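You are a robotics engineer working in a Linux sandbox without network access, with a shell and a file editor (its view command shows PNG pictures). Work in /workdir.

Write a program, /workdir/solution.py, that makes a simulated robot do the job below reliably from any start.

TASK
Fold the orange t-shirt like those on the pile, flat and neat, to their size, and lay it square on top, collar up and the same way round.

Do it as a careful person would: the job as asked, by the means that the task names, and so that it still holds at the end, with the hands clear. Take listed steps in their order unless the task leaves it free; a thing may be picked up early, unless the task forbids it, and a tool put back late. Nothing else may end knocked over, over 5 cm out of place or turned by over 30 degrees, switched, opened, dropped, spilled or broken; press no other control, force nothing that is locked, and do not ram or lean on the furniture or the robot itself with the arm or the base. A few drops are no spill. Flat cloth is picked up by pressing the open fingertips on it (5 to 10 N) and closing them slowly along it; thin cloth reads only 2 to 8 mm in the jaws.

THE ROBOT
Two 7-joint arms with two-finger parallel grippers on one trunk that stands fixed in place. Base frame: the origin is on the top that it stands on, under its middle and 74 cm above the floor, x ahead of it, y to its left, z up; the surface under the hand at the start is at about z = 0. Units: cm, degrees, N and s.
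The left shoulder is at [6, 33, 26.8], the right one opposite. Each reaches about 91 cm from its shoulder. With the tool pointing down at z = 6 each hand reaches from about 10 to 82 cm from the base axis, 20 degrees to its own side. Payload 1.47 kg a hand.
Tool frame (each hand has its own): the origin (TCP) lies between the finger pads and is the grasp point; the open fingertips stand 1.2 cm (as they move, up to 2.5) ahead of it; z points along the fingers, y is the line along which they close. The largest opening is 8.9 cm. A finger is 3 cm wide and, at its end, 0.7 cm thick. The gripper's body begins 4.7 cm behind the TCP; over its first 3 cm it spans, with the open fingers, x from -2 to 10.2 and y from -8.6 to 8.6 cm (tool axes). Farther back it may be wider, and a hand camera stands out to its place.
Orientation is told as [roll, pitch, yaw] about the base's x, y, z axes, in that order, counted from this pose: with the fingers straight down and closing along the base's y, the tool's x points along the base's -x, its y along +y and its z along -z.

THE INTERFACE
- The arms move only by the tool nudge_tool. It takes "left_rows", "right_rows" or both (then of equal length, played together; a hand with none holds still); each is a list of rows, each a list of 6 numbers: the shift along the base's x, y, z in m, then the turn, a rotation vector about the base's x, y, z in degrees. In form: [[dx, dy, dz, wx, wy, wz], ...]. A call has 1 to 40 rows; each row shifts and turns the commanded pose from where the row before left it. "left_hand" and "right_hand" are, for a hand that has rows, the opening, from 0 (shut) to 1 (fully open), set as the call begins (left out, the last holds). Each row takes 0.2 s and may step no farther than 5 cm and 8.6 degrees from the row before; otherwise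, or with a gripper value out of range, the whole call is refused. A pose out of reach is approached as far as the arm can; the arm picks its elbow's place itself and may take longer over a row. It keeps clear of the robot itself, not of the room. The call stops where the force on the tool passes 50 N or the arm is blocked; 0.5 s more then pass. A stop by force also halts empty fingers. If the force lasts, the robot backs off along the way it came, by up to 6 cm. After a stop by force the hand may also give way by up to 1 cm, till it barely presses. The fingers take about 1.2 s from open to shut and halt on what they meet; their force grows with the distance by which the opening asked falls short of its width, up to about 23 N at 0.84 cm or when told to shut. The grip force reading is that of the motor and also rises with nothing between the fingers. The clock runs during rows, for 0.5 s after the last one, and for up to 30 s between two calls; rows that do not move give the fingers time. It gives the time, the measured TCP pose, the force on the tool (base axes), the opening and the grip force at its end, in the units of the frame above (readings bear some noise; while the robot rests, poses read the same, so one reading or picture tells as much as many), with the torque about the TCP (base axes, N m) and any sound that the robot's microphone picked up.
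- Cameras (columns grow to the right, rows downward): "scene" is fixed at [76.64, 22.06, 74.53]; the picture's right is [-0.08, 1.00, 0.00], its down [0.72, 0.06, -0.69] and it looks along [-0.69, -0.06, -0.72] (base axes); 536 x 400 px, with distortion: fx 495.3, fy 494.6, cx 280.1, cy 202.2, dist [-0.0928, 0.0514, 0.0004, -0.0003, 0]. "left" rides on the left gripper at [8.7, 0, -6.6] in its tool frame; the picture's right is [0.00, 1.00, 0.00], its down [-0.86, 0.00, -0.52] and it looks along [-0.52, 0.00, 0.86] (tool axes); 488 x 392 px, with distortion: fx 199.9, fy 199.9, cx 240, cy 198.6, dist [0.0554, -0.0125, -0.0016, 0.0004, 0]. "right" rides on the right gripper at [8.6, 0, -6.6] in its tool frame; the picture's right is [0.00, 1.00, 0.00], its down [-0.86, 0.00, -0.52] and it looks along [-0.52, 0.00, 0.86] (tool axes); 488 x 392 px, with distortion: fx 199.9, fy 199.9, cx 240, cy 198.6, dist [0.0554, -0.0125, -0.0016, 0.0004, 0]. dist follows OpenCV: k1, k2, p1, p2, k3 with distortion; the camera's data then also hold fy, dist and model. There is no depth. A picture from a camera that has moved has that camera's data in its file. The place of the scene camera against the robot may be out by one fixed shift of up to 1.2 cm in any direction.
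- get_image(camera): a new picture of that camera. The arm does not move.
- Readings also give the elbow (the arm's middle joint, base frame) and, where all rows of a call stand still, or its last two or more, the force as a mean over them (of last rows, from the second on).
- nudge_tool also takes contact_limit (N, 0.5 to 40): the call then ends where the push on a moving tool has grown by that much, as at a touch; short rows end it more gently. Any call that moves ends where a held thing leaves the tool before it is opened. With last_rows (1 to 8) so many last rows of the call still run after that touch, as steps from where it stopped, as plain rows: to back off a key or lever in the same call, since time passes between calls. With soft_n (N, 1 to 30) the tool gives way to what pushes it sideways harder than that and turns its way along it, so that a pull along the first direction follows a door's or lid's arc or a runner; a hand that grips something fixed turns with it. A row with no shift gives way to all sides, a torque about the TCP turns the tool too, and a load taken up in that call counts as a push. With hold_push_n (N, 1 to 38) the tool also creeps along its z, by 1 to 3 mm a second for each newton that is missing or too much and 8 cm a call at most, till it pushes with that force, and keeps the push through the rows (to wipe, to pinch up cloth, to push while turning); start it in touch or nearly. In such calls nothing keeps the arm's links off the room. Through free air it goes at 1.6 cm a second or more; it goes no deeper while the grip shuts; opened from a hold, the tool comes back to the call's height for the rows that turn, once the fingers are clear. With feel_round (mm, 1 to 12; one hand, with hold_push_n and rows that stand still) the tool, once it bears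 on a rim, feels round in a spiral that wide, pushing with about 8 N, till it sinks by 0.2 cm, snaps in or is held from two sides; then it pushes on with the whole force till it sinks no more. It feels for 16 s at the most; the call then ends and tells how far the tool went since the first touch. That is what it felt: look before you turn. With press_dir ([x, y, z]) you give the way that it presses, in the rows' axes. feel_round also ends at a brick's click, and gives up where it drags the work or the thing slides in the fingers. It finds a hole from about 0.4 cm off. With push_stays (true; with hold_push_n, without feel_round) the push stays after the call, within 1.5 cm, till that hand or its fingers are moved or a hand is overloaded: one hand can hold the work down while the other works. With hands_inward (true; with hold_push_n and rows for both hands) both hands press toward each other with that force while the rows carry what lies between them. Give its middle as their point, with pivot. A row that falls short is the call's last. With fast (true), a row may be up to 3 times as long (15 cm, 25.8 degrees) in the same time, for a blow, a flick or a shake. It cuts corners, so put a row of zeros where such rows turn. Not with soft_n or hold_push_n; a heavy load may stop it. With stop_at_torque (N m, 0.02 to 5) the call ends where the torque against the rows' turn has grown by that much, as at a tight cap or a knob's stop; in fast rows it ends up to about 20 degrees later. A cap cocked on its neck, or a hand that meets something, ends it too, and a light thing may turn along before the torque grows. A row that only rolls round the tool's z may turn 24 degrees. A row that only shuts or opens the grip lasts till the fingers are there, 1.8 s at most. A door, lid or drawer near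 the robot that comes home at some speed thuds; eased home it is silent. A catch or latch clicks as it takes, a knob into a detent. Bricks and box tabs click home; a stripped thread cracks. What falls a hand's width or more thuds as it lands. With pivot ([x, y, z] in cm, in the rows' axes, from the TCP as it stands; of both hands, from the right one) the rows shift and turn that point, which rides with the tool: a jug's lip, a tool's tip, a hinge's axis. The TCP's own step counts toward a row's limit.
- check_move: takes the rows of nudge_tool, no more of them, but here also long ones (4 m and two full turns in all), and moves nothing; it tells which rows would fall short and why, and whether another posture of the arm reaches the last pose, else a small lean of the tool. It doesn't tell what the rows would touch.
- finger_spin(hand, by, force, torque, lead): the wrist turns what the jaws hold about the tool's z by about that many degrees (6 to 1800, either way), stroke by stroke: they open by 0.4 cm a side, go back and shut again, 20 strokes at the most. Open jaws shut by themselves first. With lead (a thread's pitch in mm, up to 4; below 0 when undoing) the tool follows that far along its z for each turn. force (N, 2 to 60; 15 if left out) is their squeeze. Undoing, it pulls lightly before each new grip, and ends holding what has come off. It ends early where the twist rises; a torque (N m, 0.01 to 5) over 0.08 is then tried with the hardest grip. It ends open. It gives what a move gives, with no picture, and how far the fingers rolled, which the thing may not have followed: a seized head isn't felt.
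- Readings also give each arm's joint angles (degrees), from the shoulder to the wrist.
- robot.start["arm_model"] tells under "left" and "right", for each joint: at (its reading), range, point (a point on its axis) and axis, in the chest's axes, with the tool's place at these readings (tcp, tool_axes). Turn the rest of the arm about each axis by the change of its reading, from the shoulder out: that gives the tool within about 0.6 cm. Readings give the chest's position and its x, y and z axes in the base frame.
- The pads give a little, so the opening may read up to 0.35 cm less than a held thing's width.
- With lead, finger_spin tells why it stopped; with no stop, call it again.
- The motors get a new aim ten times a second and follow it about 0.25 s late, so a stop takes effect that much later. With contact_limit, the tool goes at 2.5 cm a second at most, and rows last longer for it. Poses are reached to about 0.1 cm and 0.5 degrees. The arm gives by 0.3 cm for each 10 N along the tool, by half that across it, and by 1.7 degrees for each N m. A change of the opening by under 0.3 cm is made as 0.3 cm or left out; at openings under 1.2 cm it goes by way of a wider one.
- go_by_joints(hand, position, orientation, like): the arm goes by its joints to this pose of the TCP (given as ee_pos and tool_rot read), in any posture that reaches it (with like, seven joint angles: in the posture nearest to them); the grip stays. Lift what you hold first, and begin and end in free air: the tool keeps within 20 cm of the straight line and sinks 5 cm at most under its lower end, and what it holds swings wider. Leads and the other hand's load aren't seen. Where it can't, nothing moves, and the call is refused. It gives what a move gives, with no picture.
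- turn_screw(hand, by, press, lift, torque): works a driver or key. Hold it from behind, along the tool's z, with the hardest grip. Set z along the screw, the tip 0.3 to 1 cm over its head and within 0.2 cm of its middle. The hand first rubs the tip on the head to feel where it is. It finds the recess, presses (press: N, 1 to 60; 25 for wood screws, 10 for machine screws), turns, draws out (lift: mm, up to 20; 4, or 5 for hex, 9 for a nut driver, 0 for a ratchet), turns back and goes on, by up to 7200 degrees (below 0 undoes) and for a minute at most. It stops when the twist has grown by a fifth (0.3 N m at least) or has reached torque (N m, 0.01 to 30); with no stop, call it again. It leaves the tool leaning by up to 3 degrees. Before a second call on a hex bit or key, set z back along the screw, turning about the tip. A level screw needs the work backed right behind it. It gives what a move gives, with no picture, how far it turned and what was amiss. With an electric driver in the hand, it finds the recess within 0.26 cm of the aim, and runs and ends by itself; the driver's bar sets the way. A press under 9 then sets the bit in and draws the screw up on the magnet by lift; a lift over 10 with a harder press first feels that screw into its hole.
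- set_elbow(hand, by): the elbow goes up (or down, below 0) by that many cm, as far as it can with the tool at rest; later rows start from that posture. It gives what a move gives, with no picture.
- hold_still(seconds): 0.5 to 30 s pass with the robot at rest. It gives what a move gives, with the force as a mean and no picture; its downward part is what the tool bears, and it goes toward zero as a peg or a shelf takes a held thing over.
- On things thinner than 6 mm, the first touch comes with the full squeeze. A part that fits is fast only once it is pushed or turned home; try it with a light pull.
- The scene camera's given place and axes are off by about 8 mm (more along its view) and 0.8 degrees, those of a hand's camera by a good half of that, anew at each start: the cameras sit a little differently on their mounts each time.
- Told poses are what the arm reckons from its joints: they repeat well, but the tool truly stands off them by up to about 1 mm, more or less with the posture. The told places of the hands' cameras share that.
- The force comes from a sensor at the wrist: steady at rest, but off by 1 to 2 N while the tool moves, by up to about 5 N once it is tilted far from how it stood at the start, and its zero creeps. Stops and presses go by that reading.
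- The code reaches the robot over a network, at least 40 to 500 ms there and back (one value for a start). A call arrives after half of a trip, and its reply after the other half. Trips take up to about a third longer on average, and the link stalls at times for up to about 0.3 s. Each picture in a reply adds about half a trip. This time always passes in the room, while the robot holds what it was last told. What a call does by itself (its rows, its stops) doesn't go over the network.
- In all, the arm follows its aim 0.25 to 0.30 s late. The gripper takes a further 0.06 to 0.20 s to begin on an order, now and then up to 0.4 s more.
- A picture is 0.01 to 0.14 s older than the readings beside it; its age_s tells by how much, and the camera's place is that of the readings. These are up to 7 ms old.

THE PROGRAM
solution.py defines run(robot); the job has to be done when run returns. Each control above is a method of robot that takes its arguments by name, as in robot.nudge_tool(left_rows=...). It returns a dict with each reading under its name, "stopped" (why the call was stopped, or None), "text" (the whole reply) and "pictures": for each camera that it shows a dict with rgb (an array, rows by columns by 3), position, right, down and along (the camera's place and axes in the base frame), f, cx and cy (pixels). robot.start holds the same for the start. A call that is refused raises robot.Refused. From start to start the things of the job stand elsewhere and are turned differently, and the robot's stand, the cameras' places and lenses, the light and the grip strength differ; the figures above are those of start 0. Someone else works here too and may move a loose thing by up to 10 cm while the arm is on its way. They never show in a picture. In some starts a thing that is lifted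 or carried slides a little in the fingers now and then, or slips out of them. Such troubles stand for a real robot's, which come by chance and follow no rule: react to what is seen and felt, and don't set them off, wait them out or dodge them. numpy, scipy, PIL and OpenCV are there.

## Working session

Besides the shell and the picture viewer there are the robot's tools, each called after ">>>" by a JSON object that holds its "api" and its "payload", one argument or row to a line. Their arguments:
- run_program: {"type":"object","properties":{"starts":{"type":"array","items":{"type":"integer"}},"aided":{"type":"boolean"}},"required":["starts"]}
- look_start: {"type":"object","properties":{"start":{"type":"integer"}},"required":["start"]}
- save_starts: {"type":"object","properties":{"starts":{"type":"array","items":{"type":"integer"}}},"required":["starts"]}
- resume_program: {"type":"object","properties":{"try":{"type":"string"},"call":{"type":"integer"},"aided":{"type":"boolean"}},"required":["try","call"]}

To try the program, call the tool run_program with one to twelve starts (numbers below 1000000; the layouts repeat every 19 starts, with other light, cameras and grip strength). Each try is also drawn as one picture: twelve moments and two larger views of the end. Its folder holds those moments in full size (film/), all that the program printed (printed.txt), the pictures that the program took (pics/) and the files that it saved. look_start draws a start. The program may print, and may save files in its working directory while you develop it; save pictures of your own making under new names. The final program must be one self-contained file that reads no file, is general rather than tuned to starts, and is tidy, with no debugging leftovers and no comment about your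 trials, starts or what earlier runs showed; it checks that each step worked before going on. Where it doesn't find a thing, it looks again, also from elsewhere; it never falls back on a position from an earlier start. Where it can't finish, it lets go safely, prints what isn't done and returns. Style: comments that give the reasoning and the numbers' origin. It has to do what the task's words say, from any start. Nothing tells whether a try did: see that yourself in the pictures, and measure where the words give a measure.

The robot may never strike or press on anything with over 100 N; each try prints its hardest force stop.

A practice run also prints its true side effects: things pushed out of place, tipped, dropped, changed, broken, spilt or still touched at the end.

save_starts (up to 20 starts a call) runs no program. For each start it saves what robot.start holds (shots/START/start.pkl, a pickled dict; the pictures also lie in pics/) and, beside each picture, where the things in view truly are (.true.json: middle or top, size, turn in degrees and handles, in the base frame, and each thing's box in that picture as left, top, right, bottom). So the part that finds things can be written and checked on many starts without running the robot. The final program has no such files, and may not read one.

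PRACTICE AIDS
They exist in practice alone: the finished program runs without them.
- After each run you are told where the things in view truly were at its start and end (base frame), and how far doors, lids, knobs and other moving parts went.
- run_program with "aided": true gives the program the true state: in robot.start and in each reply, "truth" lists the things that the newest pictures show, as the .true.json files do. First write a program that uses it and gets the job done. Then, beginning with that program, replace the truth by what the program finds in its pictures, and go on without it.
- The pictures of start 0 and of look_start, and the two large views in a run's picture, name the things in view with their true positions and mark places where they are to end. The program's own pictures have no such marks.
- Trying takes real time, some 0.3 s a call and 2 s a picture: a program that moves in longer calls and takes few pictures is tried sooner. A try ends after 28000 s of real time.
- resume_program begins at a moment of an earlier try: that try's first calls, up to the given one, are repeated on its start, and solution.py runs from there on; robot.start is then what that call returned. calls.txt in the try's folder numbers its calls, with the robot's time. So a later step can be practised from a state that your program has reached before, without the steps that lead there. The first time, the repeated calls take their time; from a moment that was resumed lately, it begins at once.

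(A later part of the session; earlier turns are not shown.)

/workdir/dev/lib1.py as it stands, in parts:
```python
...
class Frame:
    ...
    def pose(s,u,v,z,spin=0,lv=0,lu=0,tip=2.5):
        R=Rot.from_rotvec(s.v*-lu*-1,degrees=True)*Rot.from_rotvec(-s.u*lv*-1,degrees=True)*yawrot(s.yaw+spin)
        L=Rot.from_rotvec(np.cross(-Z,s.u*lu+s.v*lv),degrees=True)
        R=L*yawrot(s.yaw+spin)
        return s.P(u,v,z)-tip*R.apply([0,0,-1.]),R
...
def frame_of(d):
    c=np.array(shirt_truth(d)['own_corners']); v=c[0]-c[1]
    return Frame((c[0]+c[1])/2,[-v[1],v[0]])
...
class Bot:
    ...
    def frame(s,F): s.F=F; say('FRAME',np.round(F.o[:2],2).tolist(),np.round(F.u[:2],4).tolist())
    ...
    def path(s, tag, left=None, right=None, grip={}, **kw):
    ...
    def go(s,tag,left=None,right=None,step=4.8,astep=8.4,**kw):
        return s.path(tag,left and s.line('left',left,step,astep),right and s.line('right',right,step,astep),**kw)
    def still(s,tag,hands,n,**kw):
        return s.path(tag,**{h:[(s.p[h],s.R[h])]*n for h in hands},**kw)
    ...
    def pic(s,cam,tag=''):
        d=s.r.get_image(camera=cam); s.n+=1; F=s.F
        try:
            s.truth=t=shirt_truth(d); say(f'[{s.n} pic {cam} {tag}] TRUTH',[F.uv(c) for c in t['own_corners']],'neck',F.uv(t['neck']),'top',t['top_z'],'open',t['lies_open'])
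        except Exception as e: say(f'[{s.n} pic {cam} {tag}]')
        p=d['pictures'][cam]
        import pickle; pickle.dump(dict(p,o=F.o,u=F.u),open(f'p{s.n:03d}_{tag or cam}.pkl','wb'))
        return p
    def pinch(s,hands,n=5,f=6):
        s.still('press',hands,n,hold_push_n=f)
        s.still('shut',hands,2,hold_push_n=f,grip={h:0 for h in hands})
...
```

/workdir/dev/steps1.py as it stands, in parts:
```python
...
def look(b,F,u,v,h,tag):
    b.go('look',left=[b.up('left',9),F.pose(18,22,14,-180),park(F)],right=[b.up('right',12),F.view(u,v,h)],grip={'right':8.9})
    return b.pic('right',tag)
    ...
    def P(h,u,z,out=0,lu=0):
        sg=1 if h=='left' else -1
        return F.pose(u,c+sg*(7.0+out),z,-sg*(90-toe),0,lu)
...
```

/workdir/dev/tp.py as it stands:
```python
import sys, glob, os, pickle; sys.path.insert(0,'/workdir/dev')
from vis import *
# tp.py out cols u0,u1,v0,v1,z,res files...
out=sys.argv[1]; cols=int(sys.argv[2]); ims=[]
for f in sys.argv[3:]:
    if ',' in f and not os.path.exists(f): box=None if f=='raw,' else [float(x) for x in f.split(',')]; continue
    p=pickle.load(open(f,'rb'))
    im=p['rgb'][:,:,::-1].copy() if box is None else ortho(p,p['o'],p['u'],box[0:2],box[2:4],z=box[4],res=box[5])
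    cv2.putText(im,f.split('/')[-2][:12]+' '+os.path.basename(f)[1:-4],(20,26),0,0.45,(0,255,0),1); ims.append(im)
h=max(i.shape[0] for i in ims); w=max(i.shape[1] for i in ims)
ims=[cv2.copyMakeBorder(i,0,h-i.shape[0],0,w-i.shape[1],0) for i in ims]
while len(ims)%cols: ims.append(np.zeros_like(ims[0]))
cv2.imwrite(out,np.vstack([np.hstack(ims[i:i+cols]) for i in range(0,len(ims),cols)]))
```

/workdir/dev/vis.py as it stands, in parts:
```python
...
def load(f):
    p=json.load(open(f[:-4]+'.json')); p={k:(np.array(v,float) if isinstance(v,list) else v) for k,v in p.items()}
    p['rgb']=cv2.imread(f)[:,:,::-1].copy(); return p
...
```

```bash
cd /workdir; python dev/tp.py tmp/a.png 3 -5,45,-25,25,0.5,0.11 runs/007_start0/p010_top1.pkl runs/007_start2/p010_top1.pkl runs/007_start3/p010_top1.pkl runs/007_start0/p019_top2.pkl runs/007_start2/p019_top2.pkl runs/007_start3/p019_top2.pkl  -15,35,-25,25,0.8,0.11 runs/007_start0/p030_top3.pkl runs/007_start2/p030_top3.pkl runs/007_start3/p030_top3.pkl; python dev/tp.py tmp/b.png 3 raw, runs/010_start3/p002_hang.pkl runs/010_start3/p004_hang.pkl runs/010_start3/p007_over.pkl runs/010_start3/p009_mid.pkl runs/010_start3/p016_top.pkl runs/010_start3/p017_end.pkl
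```

```text
(no output)
```

View /workdir/tmp/a.png

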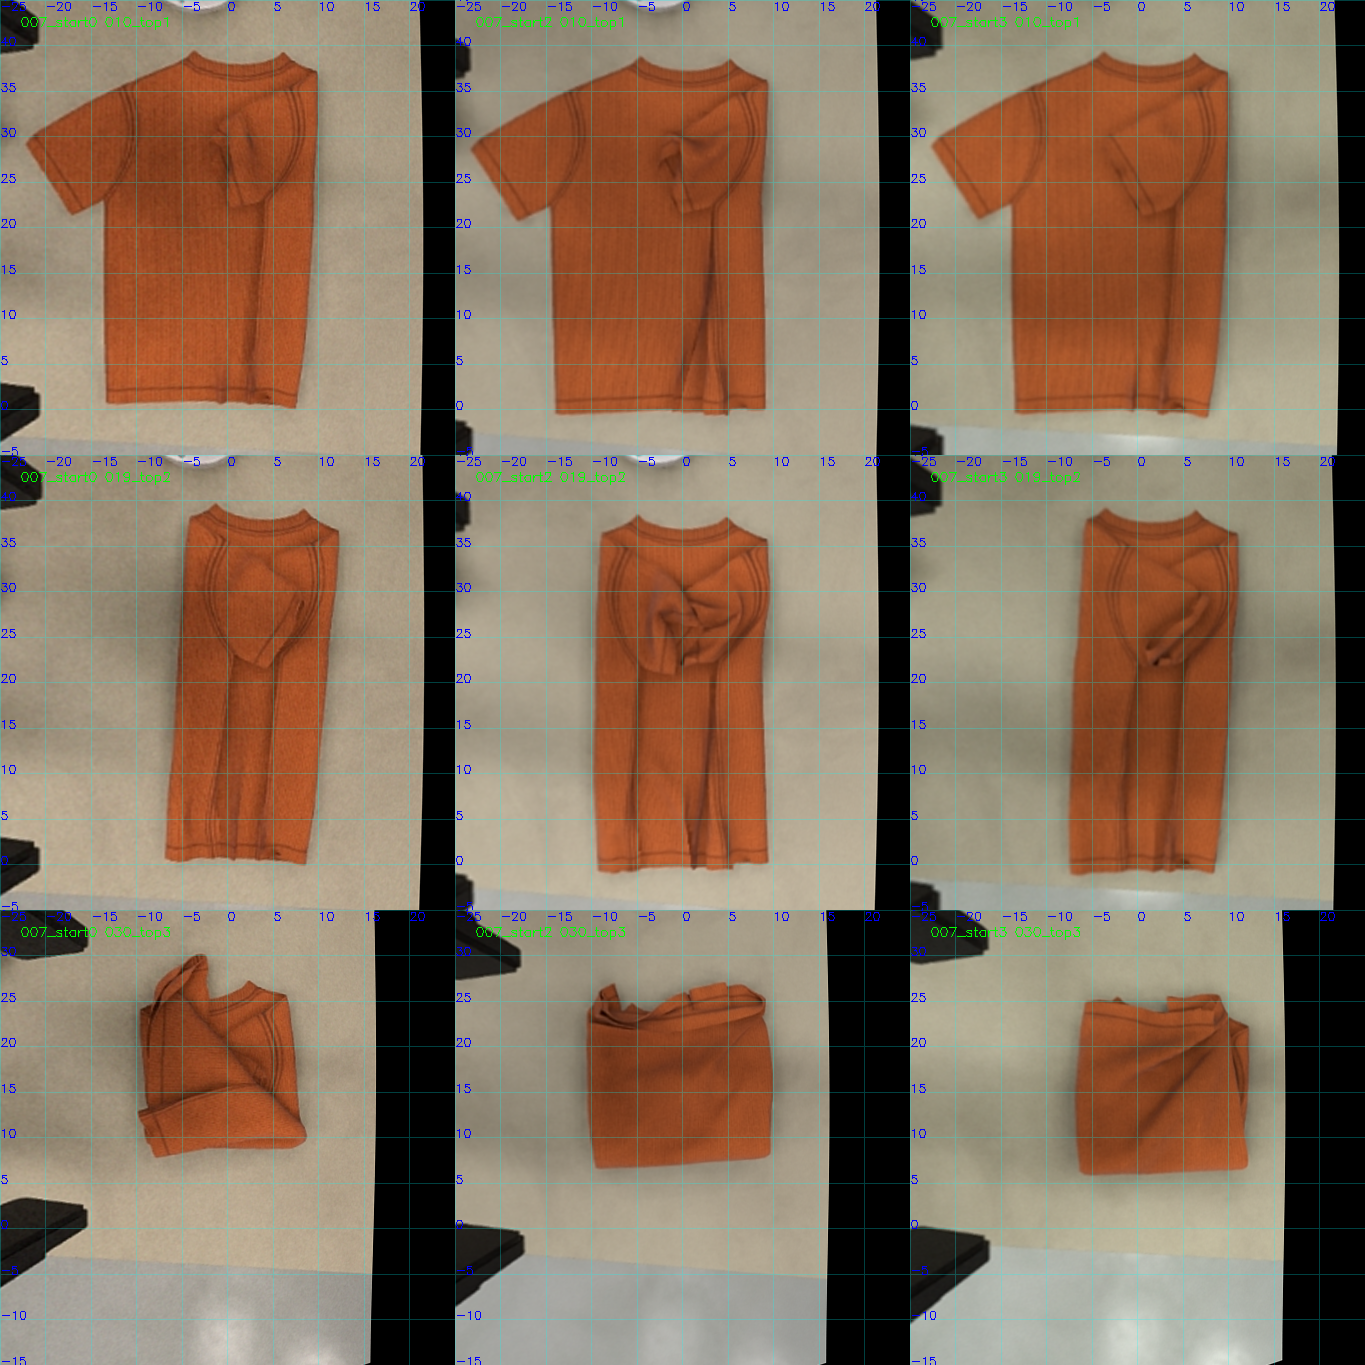

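View /workdir/tmp/b.png

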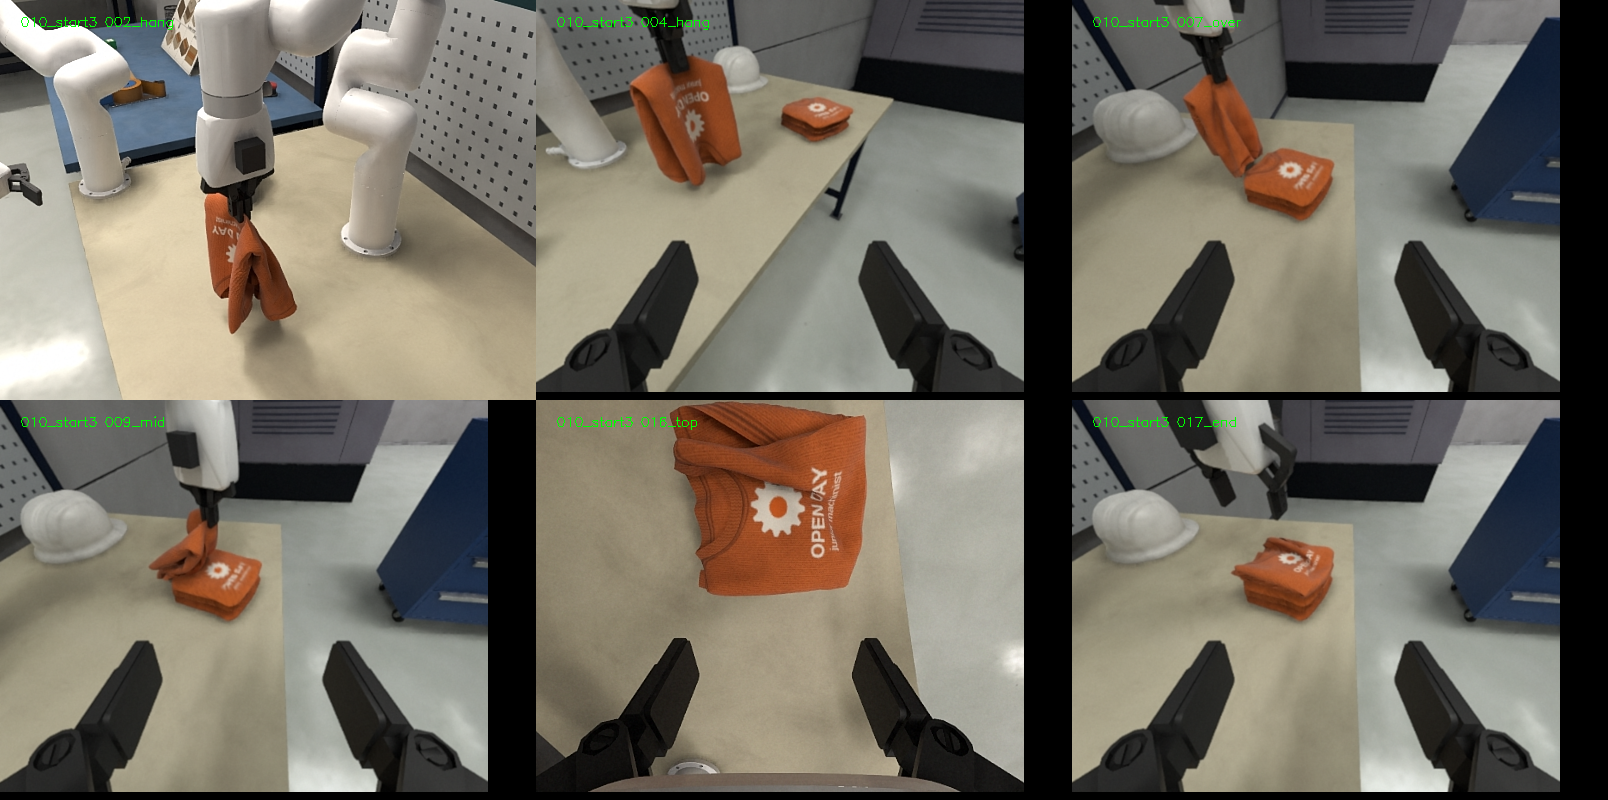

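```bash
cd /workdir; python - <<'E'
import pickle,json,glob,numpy as np
for s in range(19):
    d=pickle.load(open(f'shots/{s}/start.pkl','rb'))
    T={}
    for f in glob.glob(f'shots/{s}/pics/*.true.json'):
        for t in json.load(open(f))['things']:
            T.setdefault(t['name'],t)
    c=np.array(T['orange t-shirt']['own_corners']); v=c[0]-c[1]; o=(c[0]+c[1])/2
    p=T.get('folded orange t-shirt',{})
    print(s,d['left_ee_pos'],d['right_ee_pos'],'hem',np.round(o[:2],1),'u',round(np.degrees(np.arctan2(v[0],-v[1]))),'w',round(np.linalg.norm(v),1),'pile',p.get('centre'),p.get('yaw'),p.get('size'),[ (k,T[k]['centre']) for k in T if 'shirt' not in k])
print(d.keys()); print(d['pictures']['left'].keys())
E
```

```text
0 [38.33, 37.5, 30.89] [46.19, 2.67, 33.37] hem [45.2  2.3] u 138 w 30.1 pile [65.9, 45.1, 5.1] 34.0 [18.0, 19.9, 2.0] []
1 [44.0, 46.58, 24.92] [45.67, 7.38, 26.95] hem [46.6  1.8] u 143 w 30.2 pile [66.7, 46.0, 5.1] 20.0 [18.0, 19.9, 2.0] [('hard hat', [46.6, 87.7, 7.0])]
2 [37.21, 45.61, 32.69] [46.08, 4.33, 27.32] hem [46.2  2.2] u 140 w 30.1 pile [63.5, 45.0, 5.1] 43.0 [18.0, 19.9, 2.0] []
3 [43.46, 47.13, 26.13] [46.23, 1.95, 29.03] hem [48.6  2.1] u 138 w 30.2 pile [68.2, 40.9, 5.1] 26.0 [18.0, 19.9, 2.0] [('hard hat', [46.7, 87.7, 7.0])]
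4 [45.32, 43.71, 29.34] [38.88, 4.68, 30.74] hem [42.6 -3.4] u 127 w 30.1 pile [59.7, 40.7, 5.1] 19.0 [18.0, 19.9, 2.0] []
5 [41.87, 48.56, 27.71] [46.19, -0.67, 26.38] hem [47.6  5.6] u 135 w 30.1 pile [61.9, 43.8, 5.1] 17.0 [18.0, 19.9, 2.0] [('hard hat', [46.7, 87.7, 7.0])]
6 [39.61, 50.41, 31.62] [46.3, -0.05, 26.97] hem [44.4  0.8] u 139 w 30.1 pile [63.3, 38.9, 5.1] 14.0 [18.0, 19.9, 2.0] [('hard hat', [46.7, 87.7, 7.0])]
7 [37.44, 52.24, 34.19] [38.66, 6.34, 30.09] hem [48.1  5.4] u 146 w 30.1 pile [63.0, 44.6, 5.1] 65.0 [18.0, 19.9, 2.0] []
8 [32.1, 42.55, 24.01] [46.3, 0.77, 29.9] hem [48.2  0.2] u 133 w 30.1 pile [65.7, 46.2, 5.1] 35.0 [18.0, 19.9, 2.0] []
9 [39.51, 52.44, 28.88] [45.82, 6.59, 27.51] hem [47.4 -0.9] u 137 w 30.1 pile [64.7, 41.3, 5.1] 57.0 [18.0, 19.9, 2.0] [('hard hat', [46.6, 87.7, 7.0])]
10 [41.32, 44.24, 30.51] [45.96, 5.65, 25.96] hem [49.2  2.2] u 140 w 30.1 pile [63.7, 42.6, 5.1] 26.0 [18.0, 19.9, 2.0] []
11 [41.78, 48.64, 28.59] [50.06, 5.75, 26.8] hem [46.1  1.6] u 138 w 30.0 pile [64.2, 40.9, 5.1] 18.0 [18.0, 19.9, 2.0] [('hard hat', [46.6, 87.7, 7.0])]
12 [37.05, 42.37, 33.97] [38.66, 6.37, 30.66] hem [47.4 -2. ] u 134 w 30.1 pile [65.0, 47.5, 5.1] 55.0 [18.0, 19.9, 2.0] []
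13 [40.15, 48.29, 30.49] [46.17, 2.82, 33.49] hem [43.2 -0.7] u 136 w 30.1 pile [59.8, 35.0, 5.1] 77.0 [18.0, 19.9, 2.0] [('hard hat', [43.1, 84.1, 7.0])]
14 [40.89, 49.4, 26.88] [46.25, 1.98, 27.97] hem [45.8 -0.4] u 136 w 30.1 pile [64.7, 44.4, 5.1] 56.0 [18.0, 19.9, 2.0] [('hard hat', [46.7, 87.7, 7.0])]
15 [40.11, 41.41, 28.63] [46.23, 0.04, 25.48] hem [44.5 -2.1] u 138 w 30.2 pile [62.2, 41.4, 5.1] 77.0 [18.0, 19.9, 2.0] []
16 [43.94, 46.6, 24.02] [46.31, 0.13, 30.22] hem [47.9  0.3] u 130 w 30.2 pile [63.7, 44.5, 5.1] 62.0 [18.0, 19.9, 2.0] [('hard hat', [46.7, 87.7, 7.0])]
17 [41.13, 44.41, 30.64] [38.63, 6.53, 30.18] hem [46.7  3.4] u 141 w 30.1 pile [60.5, 44.2, 5.1] 53.0 [18.0, 19.9, 2.0] []
18 [40.16, 49.96, 26.16] [50.3, 0.88, 25.26] hem [45.7  0.6] u 137 w 30.1 pile [64.7, 46.8, 5.1] 38.0 [18.0, 19.9, 2.0] [('hard hat', [46.7, 87.7, 7.0])]
dict_keys(['stopped', 'text', 'time_s', 'left_ee_pos', 'left_tool_rot', 'left_force', 'left_torque', 'left_width', 'left_grasp_force', 'left_joint angles', 'left_elbow', 'right_ee_pos', 'right_tool_rot', 'right_force', 'right_torque', 'right_width', 'right_grasp_force', 'right_joint angles', 'right_elbow', 'chest position', 'chest axes', 'pictures', 'arm_model'])
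dict_keys(['position', 'right', 'down', 'along', 'f', 'cx', 'cy', 'fy', 'dist', 'model', 'age_s', 'rgb'])
```

```bash
cd /workdir; cat > dev/e9.py <<'E'
KEYS=[38.33,44.0,37.21,43.46,45.32,41.87,39.61,37.44,32.1,39.51,41.32,41.78,37.05,40.15,40.89,40.11,43.94,41.13,40.16]
def layout(robot): return int(np.argmin([abs(k-robot.start['left_ee_pos'][0]) for k in KEYS]))
def side2(b,F,sg,w=2.8,out=0.4,lean=0,zs=0.8,sweep=3.5,c=0,hgt=0.7,toe=-25,su=28.2,sv=22.6,op=2.6,zend=1.1,htoe=0,hu=2.0,over=0,f=6,lean0=0):
    hv=15+out-w/2; sv=sv+0.3-w/2+(out-0.4)
    L=lambda v,z,lv=0,lu=0,k=1:F.pose(su,c+sg*v,z,-180+sg*toe*k,sg*lv,lu)
    Rr=lambda v,z,lv=0,k=1:F.pose(hu,c+sg*v,z,-180+sg*htoe*k,sg*lv)
    via=[F.pose(16,c,12,-180)] if sg<0 else []
    b.go('above',left=via+[L(sv,7,lean0),L(sv,0.8,lean0)],right=[Rr(hv,10,lean0),Rr(hv,0.8,lean0)],grip={'left':w,'right':w})
    b.pinch(H,f=f)
    b.pic('right','pinch')
    fv=9.3+(w/2-out+0.2)
    def arc(P,v0,t,h,**k):
        d=v0-fv
        return P(fv+d*np.cos(np.pi*t)-over*t,0.3+(zend-0.3)*t+h*d*np.sin(np.pi*t),lean0+(lean-lean0)*t,**k)
    T=np.linspace(0,1,15)[1:]
    b.path('fold',left=[arc(L,sv,t,hgt,lu=22*np.sin(np.pi*t),k=1-2*t) for t in T],right=[arc(Rr,hv,t,0.9,k=1-2*t) for t in T])
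    b.pic('right','held');b.pic('left','heldL')
    b.still('open',H,1,grip={'left':op,'right':op})
    b.pic('right','open')
    le,re=2*fv-sv-over,2*fv-hv-over
    zz=zs+abs(np.sin(np.radians(lean)))*op/2
    b.go('sweep',left=[L(le-0.5,zz+0.2,lean,k=-1),L(le-sweep,zz+0.2,lean,k=-1),L(le-sweep-1,4,lean,k=-1)],right=[Rr(re-0.5,zz,lean,k=-1),Rr(re-sweep,zz,lean,k=-1),Rr(re-sweep-1,4,lean,k=-1)],step=1.3)
    b.pic('right','swept')
def main(robot):
    b=Bot(robot); F=frame_of(robot.start); b.frame(F)
    V={0:dict(zs=1.2),
       1:dict(zs=1.6,zend=1.6),
       2:dict(zs=1.2,op=1.4,sweep=3),
       3:dict(zs=2.4,zend=2.4,op=5,sweep=2),
       4:dict(lean=40,zs=1.0,zend=1.6),
       5:dict(w=3.6,out=1.2,zs=1.2),
       6:dict(zs=1.0,op=4.5,sweep=4.5),
       7:dict(zs=1.2,htoe=35,hu=1.4),
       8:dict(zs=1.2,htoe=-35,hu=2.4),
       9:dict(lean=55,zs=1.0,zend=1.4,op=2.0),
       10:dict(zs=1.2,w=3.6,out=0.4,op=3.4,sweep=4.5),
       11:dict(zs=1.2,w=4.4,out=2.4)}[layout(robot)]
    b.go('turn',left=[F.pose(20,28,22,-90),F.pose(22,26,16,-180)],right=[F.pose(5,-5,25,-90),F.pose(2,5,16,-180)])
    side2(b,F,1,**V)
    look(b,F,19,3,34,'top1')
E
cat dev/lib1.py dev/steps1.py dev/e9.py > solution.py
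```

```text
(no output)
```

>>> {"api": "run_program", "payload": {
  "starts": [0,1,2,3,4,5,6,7,8,9,10,11],
  "aided": true
}}

```text
start 0: the program ran to its end; ended at 31 s after 14 calls; force stops 0; side effects: none; picture: runs/011_start0/film.png
truly, at the start (base frame, cm): orange t-shirt middle [30.0, 15.9, 0.2], its own corners (two of the hem, then the upper outer ends) [[55.3, 13.5, 0.2], [35.2, -8.9, 0.3], [7.1, 5.6, 0.3], [37.8, 39.8, 0.3]], the middle of its top edge [16.6, 28.0, 0.2], 100% lying open; folded orange t-shirt middle [65.9, 45.1, 5.1], turned 34.0 degrees; folded orange t-shirt middle [65.8, 45.6, 3.0], turned 35.0 degrees; folded orange t-shirt middle [65.8, 44.7, 1.0], turned 33.0 degrees
truly, at the end (base frame, cm): orange t-shirt middle [29.5, 14.7, 0.4], its own corners (two of the hem, then the upper outer ends) [[48.5, 6.2, 1.6], [36.5, -8.2, 0.2], [8.2, 6.1, 0.2], [21.2, 20.4, 0.8]], the middle of its top edge [17.7, 28.5, 0.2], 82% lying open

start 1: the program ran to its end; ended at 28 s after 14 calls; force stops 0; side effects: none; picture: runs/011_start1/film.png
truly, at the start (base frame, cm): orange t-shirt middle [30.2, 14.2, 0.2], its own corners (two of the hem, then the upper outer ends) [[55.7, 13.8, 0.2], [37.4, -10.2, 0.3], [8.2, 2.1, 0.3], [36.2, 38.7, 0.3]], the middle of its top edge [15.9, 25.2, 0.2], 100% lying open; folded orange t-shirt middle [66.7, 46.0, 5.1], turned 20.0 degrees; folded orange t-shirt middle [67.0, 46.4, 3.0], turned 21.0 degrees; folded orange t-shirt middle [66.7, 45.6, 1.0], turned 18.0 degrees; hard hat middle [46.6, 87.7, 7.0], turned 125.0 degrees
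truly, at the end (base frame, cm): orange t-shirt middle [29.8, 12.8, 0.4], its own corners (two of the hem, then the upper outer ends) [[49.6, 5.9, 1.3], [38.6, -9.4, 0.2], [9.3, 2.7, 0.3], [21.4, 17.0, 1.4]], the middle of its top edge [17.1, 25.8, 0.2], 81% lying open

start 2: the program ran to its end; ended at 26 s after 14 calls; force stops 0; side effects: none; picture: runs/011_start2/film.png
truly, at the start (base frame, cm): orange t-shirt middle [30.4, 15.2, 0.2], its own corners (two of the hem, then the upper outer ends) [[55.8, 13.8, 0.2], [36.6, -9.4, 0.3], [7.9, 3.9, 0.3], [37.2, 39.4, 0.3]], the middle of its top edge [16.5, 26.7, 0.2], 100% lying open; folded orange t-shirt middle [63.5, 45.0, 5.1], turned 43.0 degrees; folded orange t-shirt middle [63.2, 45.7, 3.0], turned 44.0 degrees; folded orange t-shirt middle [63.2, 44.8, 1.0], turned 42.0 degrees
truly, at the end (base frame, cm): orange t-shirt middle [29.5, 13.2, 0.4], its own corners (two of the hem, then the upper outer ends) [[49.4, 5.8, 1.1], [37.9, -8.8, 0.3], [9.1, 4.4, 0.2], [19.5, 15.1, 1.2]], the middle of its top edge [17.7, 27.1, 0.2], 78% lying open; folded orange t-shirt middle [63.5, 45.0, 5.1], turned 43.0 degrees

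start 3: the program ran to its end; ended at 30 s after 14 calls; force stops 0; side effects: none; picture: runs/011_start3/film.png
truly, at the start (base frame, cm): orange t-shirt middle [33.3, 15.7, 0.2], its own corners (two of the hem, then the upper outer ends) [[58.6, 13.3, 0.2], [38.5, -9.2, 0.3], [10.4, 5.3, 0.3], [41.2, 39.6, 0.3]], the middle of its top edge [19.9, 27.8, 0.2], 100% lying open; folded orange t-shirt middle [68.2, 40.9, 5.1], turned 26.0 degrees; folded orange t-shirt middle [68.3, 41.4, 3.0], turned 27.0 degrees; folded orange t-shirt middle [68.1, 40.5, 1.0], turned 25.0 degrees; hard hat middle [46.7, 87.7, 7.0], turned 125.0 degrees
truly, at the end (base frame, cm): orange t-shirt middle [32.7, 14.1, 0.4], its own corners (two of the hem, then the upper outer ends) [[51.6, 5.6, 1.4], [40.0, -8.6, 0.2], [11.6, 5.6, 0.3], [24.2, 18.5, 1.6]], the middle of its top edge [21.0, 28.0, 0.2], 80% lying open

start 4: the program ran to its end; ended at 27 s after 14 calls; force stops 0; side effects: none; picture: runs/011_start4/film.png
truly, at the start (base frame, cm): orange t-shirt middle [30.1, 12.8, 0.2], its own corners (two of the hem, then the upper outer ends) [[54.5, 5.7, 0.2], [30.6, -12.6, 0.3], [5.7, 6.9, 0.3], [42.3, 34.9, 0.3]], the middle of its top edge [19.2, 27.1, 0.2], 100% lying open; folded orange t-shirt middle [59.7, 40.7, 5.1], turned 19.0 degrees; folded orange t-shirt middle [60.0, 41.0, 3.0], turned 20.0 degrees; folded orange t-shirt middle [59.7, 40.2, 1.0], turned 17.0 degrees
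truly, at the end (base frame, cm): orange t-shirt middle [29.1, 11.3, 0.4], its own corners (two of the hem, then the upper outer ends) [[46.0, -1.0, 1.1], [32.1, -12.1, 0.3], [6.8, 7.1, 0.3], [22.0, 17.9, 1.3]], the middle of its top edge [20.3, 27.1, 0.2], 80% lying open; folded orange t-shirt middle [59.7, 40.7, 5.1], turned 19.0 degrees; folded orange t-shirt middle [60.0, 41.0, 3.0], turned 20.0 degrees; folded orange t-shirt middle [59.7, 40.2, 1.0], turned 17.0 degrees

start 5: the program ran to its end; ended at 27 s after 14 calls; force stops 0; side effects: none; picture: runs/011_start5/film.png
truly, at the start (base frame, cm): orange t-shirt middle [33.1, 20.1, 0.2], its own corners (two of the hem, then the upper outer ends) [[58.2, 16.2, 0.2], [36.9, -5.1, 0.3], [9.7, 11.0, 0.3], [42.3, 43.5, 0.3]], the middle of its top edge [20.4, 32.8, 0.2], 100% lying open; folded orange t-shirt middle [61.9, 43.8, 5.1], turned 17.0 degrees; folded orange t-shirt middle [62.2, 44.1, 3.0], turned 18.0 degrees; folded orange t-shirt middle [61.9, 43.3, 1.0], turned 16.0 degrees; hard hat middle [46.7, 87.7, 7.0], turned 125.0 degrees
truly, at the end (base frame, cm): orange t-shirt middle [32.5, 18.9, 0.4], its own corners (two of the hem, then the upper outer ends) [[50.4, 8.6, 1.8], [38.7, -4.0, 0.2], [11.2, 11.8, 0.3], [24.4, 23.1, 1.2]], the middle of its top edge [21.9, 33.7, 0.2], 79% lying open; folded orange t-shirt middle [61.9, 43.8, 5.1], turned 17.0 degrees; folded orange t-shirt middle [62.2, 44.1, 3.0], turned 18.0 degrees; folded orange t-shirt middle [61.9, 43.3, 1.0], turned 16.0 degrees

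start 6: the program ran to its end; ended at 32 s after 14 calls; force stops 0; side effects: none; picture: runs/011_start6/film.png
truly, at the start (base frame, cm): orange t-shirt middle [28.9, 14.2, 0.2], its own corners (two of the hem, then the upper outer ends) [[54.3, 12.1, 0.2], [34.5, -10.6, 0.3], [6.2, 3.4, 0.3], [36.3, 38.2, 0.3]], the middle of its top edge [15.3, 26.0, 0.2], 100% lying open; folded orange t-shirt middle [63.3, 38.9, 5.1], turned 14.0 degrees; folded orange t-shirt middle [63.7, 39.1, 3.0], turned 15.0 degrees; folded orange t-shirt middle [63.2, 38.2, 1.0], turned 13.0 degrees; hard hat middle [46.7, 87.7, 7.0], turned 125.0 degrees
truly, at the end (base frame, cm): orange t-shirt middle [28.6, 13.1, 0.4], its own corners (two of the hem, then the upper outer ends) [[47.5, 4.8, 1.8], [36.3, -9.7, 0.2], [7.6, 3.8, 0.3], [20.3, 19.9, 1.2]], the middle of its top edge [16.5, 26.4, 0.2], 81% lying open; folded orange t-shirt middle [63.3, 38.9, 5.1], turned 14.0 degrees; folded orange t-shirt middle [63.7, 39.1, 3.0], turned 15.0 degrees; folded orange t-shirt middle [63.2, 38.2, 1.0], turned 13.0 degrees

start 7: the program ran to its end; ended at 34 s after 14 calls; force stops 0; side effects: none; picture: runs/011_start7/film.png
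truly, at the start (base frame, cm): orange t-shirt middle [31.2, 16.9, 0.2], its own corners (two of the hem, then the upper outer ends) [[56.6, 17.8, 0.2], [39.6, -7.1, 0.3], [9.9, 3.6, 0.3], [35.9, 41.6, 0.3]], the middle of its top edge [16.3, 27.1, 0.2], 100% lying open; folded orange t-shirt middle [63.0, 44.6, 5.1], turned 65.0 degrees; folded orange t-shirt middle [62.4, 44.7, 3.0], turned 66.0 degrees; folded orange t-shirt middle [62.7, 44.0, 1.0], turned 64.0 degrees
truly, at the end (base frame, cm): orange t-shirt middle [29.9, 14.8, 0.5], its own corners (two of the hem, then the upper outer ends) [[48.6, 9.1, 1.5], [40.3, -6.1, 0.3], [10.3, 4.7, 0.2], [20.1, 16.4, 1.8]], the middle of its top edge [17.6, 27.9, 0.2], 74% lying open; folded orange t-shirt middle [63.0, 44.6, 5.1], turned 65.0 degrees; hard hat middle [46.6, 87.7, 7.0], turned 125.0 degrees

start 8: the program ran to its end; ended at 27 s after 14 calls; force stops 0; side effects: none; picture: runs/011_start8/film.png
truly, at the start (base frame, cm): orange t-shirt middle [34.3, 15.1, 0.2], its own corners (two of the hem, then the upper outer ends) [[59.2, 10.4, 0.2], [37.2, -10.1, 0.3], [10.5, 6.8, 0.3], [44.2, 38.2, 0.3]], the middle of its top edge [22.0, 28.3, 0.2], 100% lying open; folded orange t-shirt middle [65.7, 46.2, 5.1], turned 35.0 degrees; folded orange t-shirt middle [65.6, 46.7, 3.0], turned 37.0 degrees; folded orange t-shirt middle [65.5, 45.9, 1.0], turned 34.0 degrees
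truly, at the end (base frame, cm): orange t-shirt middle [33.8, 14.1, 0.4], its own corners (two of the hem, then the upper outer ends) [[54.3, 6.6, 2.2], [38.6, -9.3, 0.2], [11.8, 7.7, 0.3], [25.7, 19.8, 1.7]], the middle of its top edge [23.6, 29.0, 0.2], 81% lying open; folded orange t-shirt middle [65.7, 46.2, 5.1], turned 35.0 degrees; folded orange t-shirt middle [65.6, 46.7, 3.0], turned 37.0 degrees; folded orange t-shirt middle [65.5, 45.9, 1.0], turned 34.0 degrees

start 9: the program ran to its end; ended at 25 s after 14 calls; force stops 0; side effects: none; picture: runs/011_start9/film.png
truly, at the start (base frame, cm): orange t-shirt middle [32.3, 13.1, 0.2], its own corners (two of the hem, then the upper outer ends) [[57.6, 10.2, 0.2], [37.1, -11.9, 0.3], [9.2, 3.1, 0.3], [40.6, 36.8, 0.3]], the middle of its top edge [19.1, 25.3, 0.2], 100% lying open; folded orange t-shirt middle [64.7, 41.3, 5.1], turned 57.0 degrees; folded orange t-shirt middle [64.1, 41.5, 3.0], turned 58.0 degrees; folded orange t-shirt middle [64.3, 40.7, 1.0], turned 56.0 degrees; hard hat middle [46.6, 87.7, 7.0], turned 125.0 degrees
truly, at the end (base frame, cm): orange t-shirt middle [31.3, 10.9, 0.4], its own corners (two of the hem, then the upper outer ends) [[49.3, 0.6, 1.7], [37.0, -11.9, 0.2], [10.2, 3.4, 0.1], [24.9, 17.1, 1.0]], the middle of its top edge [20.5, 25.3, 0.2], 79% lying open; folded orange t-shirt middle [64.7, 41.3, 5.1], turned 57.0 degrees; folded orange t-shirt middle [64.1, 41.5, 3.0], turned 58.0 degrees; folded orange t-shirt middle [64.3, 40.7, 1.0], turned 56.0 degrees

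start 10: the program ran to its end; ended at 24 s after 14 calls; force stops 0; side effects: none; picture: runs/011_start10/film.png
truly, at the start (base frame, cm): orange t-shirt middle [33.6, 15.4, 0.2], its own corners (two of the hem, then the upper outer ends) [[58.9, 13.8, 0.2], [39.6, -9.3, 0.3], [11.0, 4.3, 0.3], [40.7, 39.6, 0.3]], the middle of its top edge [19.8, 27.0, 0.2], 100% lying open; folded orange t-shirt middle [63.7, 42.6, 5.1], turned 26.0 degrees; folded orange t-shirt middle [63.8, 43.0, 3.0], turned 27.0 degrees; folded orange t-shirt middle [63.6, 42.2, 1.0], turned 25.0 degrees
truly, at the end (base frame, cm): orange t-shirt middle [33.4, 14.2, 0.4], its own corners (two of the hem, then the upper outer ends) [[53.2, 7.0, 1.8], [41.5, -8.2, 0.2], [12.5, 4.9, 0.3], [25.0, 17.9, 1.3]], the middle of its top edge [21.3, 27.6, 0.2], 80% lying open

start 11: the program ran to its end; ended at 22 s after 14 calls; force stops 0; side effects: none; picture: runs/011_start11/film.png
truly, at the start (base frame, cm): orange t-shirt middle [30.8, 15.2, 0.2], its own corners (two of the hem, then the upper outer ends) [[56.1, 12.8, 0.2], [36.1, -9.6, 0.3], [7.9, 4.8, 0.3], [38.6, 39.2, 0.3]], the middle of its top edge [17.4, 27.2, 0.2], 100% lying open; folded orange t-shirt middle [64.2, 40.9, 5.1], turned 18.0 degrees; folded orange t-shirt middle [64.6, 41.2, 3.0], turned 19.0 degrees; folded orange t-shirt middle [64.3, 40.5, 1.0], turned 16.0 degrees; hard hat middle [46.6, 87.7, 7.0], turned 125.0 degrees
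truly, at the end (base frame, cm): orange t-shirt middle [30.3, 13.6, 0.4], its own corners (two of the hem, then the upper outer ends) [[47.1, 2.8, 1.7], [38.4, -8.2, 0.2], [10.0, 5.8, 0.3], [19.7, 16.1, 0.9]], the middle of its top edge [19.3, 28.3, 0.2], 74% lying open
```

```bash
cd /workdir; ls runs
```

```text
002_start1
003_start0
004_start0
004_start3
005_start3
006_start3
007_start0
007_start1
007_start2
007_start3
008_start3
009_start3
010_start3
011_start0
011_start1
011_start10
011_start11
011_start2
011_start3
011_start4
011_start5
011_start6
011_start7
011_start8
011_start9
```

```bash
cd /workdir; python dev/tp.py tmp/a.png 6 -3,42,-8,16,0.5,0.085 $(for s in 0 1 2 3 4 5 6 7 8 9 10 11; do ls runs/011_start$s/*top1.pkl; done); for s in 0 1 2 3 4 5 6 7 8 9 10 11; do grep -A2 shut runs/011_start$s/log.txt | tail -2 | sed 's/ q .*//' | tr '\n' ' '; echo; done
```

```text
    l [28.2, 21.5, 2.7] [0, 0, 113] F [-1.2, 0.3, 6.0] w 0.56 g 3.5     r [2.0, 14.1, 2.7] [0, 0, 138] F [-0.8, -0.6, 5.3] w 0.4 g 23.1 
    l [28.2, 21.5, 2.7] [0, 0, 117] F [-1.2, -0.8, 6.3] w 0.32 g 8.4     r [2.0, 14.2, 2.8] [-1, 0, 143] F [-0.6, -0.6, 6.4] w 0.36 g 28.1 
    l [28.2, 21.5, 2.7] [0, 0, 115] F [-0.8, -0.8, 5.0] w 0.36 g 25.7     r [2.0, 14.1, 2.7] [0, 0, 140] F [-1.3, -0.8, 5.5] w 0.24 g 25.9 
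    l [28.1, 21.6, 2.8] [0, 0, 113] F [-0.9, 0.1, 6.2] w 0.53 g 5.0     r [2.0, 14.2, 2.7] [0, 0, 138] F [-0.9, -1.4, 6.3] w 0.4 g 25.3 
    l [28.2, 21.5, 2.7] [0, 0, 103] F [-1.6, -0.3, 5.5] w 0.4 g 27.6     r [2.0, 14.1, 2.8] [-1, 0, 128] F [-0.8, -0.3, 5.7] w 0.4 g 27.3 
    l [28.1, 21.9, 2.7] [0, 0, 110] F [-1.8, -1.0, 7.4] w 0.27 g 27.9     r [2.0, 14.5, 2.7] [0, 0, 135] F [-0.4, -0.7, 6.0] w 0.37 g 28.1 
    l [28.2, 21.6, 2.7] [0, 0, 114] F [-0.6, 0.1, 5.0] w 0.27 g 5.6     r [2.0, 14.1, 2.7] [0, 0, 139] F [-0.8, -0.7, 5.4] w 0.4 g 27.1 
    l [28.1, 21.5, 2.7] [0, 0, 121] F [-1.2, -0.6, 7.8] w 0.28 g 6.4     r [1.3, 14.2, 2.8] [0, 0, -180] F [-0.1, -0.4, 6.3] w 0.32 g 7.0 
    l [28.2, 21.6, 2.7] [0, 0, 108] F [-1.6, 0.4, 5.4] w 0.35 g 3.0     r [2.5, 14.1, 2.6] [0, 0, 98] F [-0.9, 0.8, 5.8] w 0.17 g 4.6 
    l [28.1, 21.5, 2.6] [0, 0, 112] F [-1.7, -0.3, 5.3] w 0.24 g 27.1     r [2.0, 14.3, 2.7] [-1, 0, 137] F [-0.6, -0.7, 5.8] w 0.35 g 27.8 
    l [28.1, 21.2, 2.8] [0, 0, 115] F [0.4, 0.4, 4.2] w 0.36 g 27.6     r [2.0, 13.8, 2.8] [0, 0, 140] F [-0.7, -1.3, 5.6] w 0.4 g 27.2 
    l [28.1, 22.7, 2.8] [0, 0, 113] F [-1.0, -0.8, 4.8] w 0.26 g 28.1     r [2.1, 15.4, 2.8] [0, 0, 138] F [-0.6, 0.5, 5.1] w 0.36 g 27.9 
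```

View /workdir/tmp/a.png

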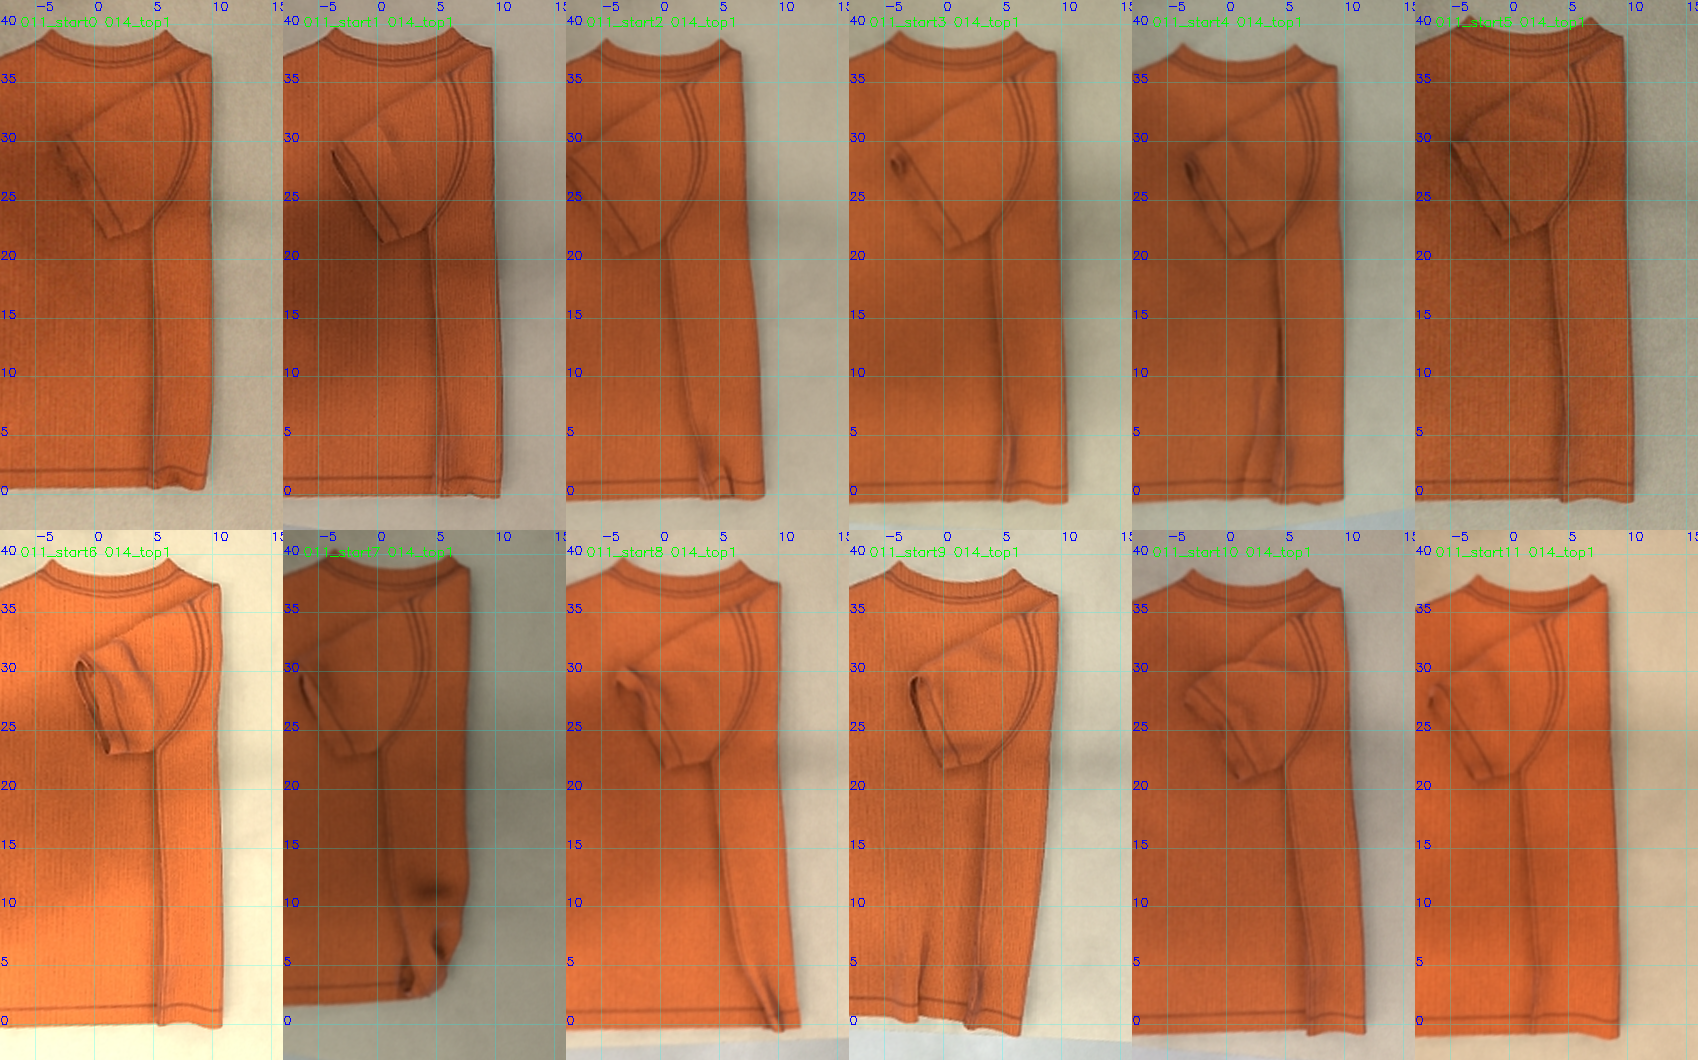

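```bash
cd /workdir; cat > dev/crop.py <<'E'
import sys, os, pickle, cv2, numpy as np
out=sys.argv[1]; cols=int(sys.argv[2]); x0,x1,y0,y1,sc=[float(v) for v in sys.argv[3].split(',')]; ims=[]
for f in sys.argv[4:]:
    p=pickle.load(open(f,'rb')); im=p['rgb'][int(y0):int(y1),int(x0):int(x1),::-1]
    im=cv2.resize(im,None,fx=sc,fy=sc,interpolation=cv2.INTER_CUBIC)
    cv2.putText(im,f.split('/')[-2][4:]+' '+os.path.basename(f)[1:-4],(3,14),0,0.45,(0,255,0),1); ims.append(im)
while len(ims)%cols: ims.append(np.zeros_like(ims[0]))
cv2.imwrite(out,np.vstack([np.hstack(ims[i:i+cols]) for i in range(0,len(ims),cols)]))
E
python dev/crop.py tmp/a.png 5 130,350,170,310,1.4 $(for s in 1 3 5 11; do ls runs/011_start$s/p0{05,07,10,12,08}*.pkl; done)
```

```text
(no output)
```

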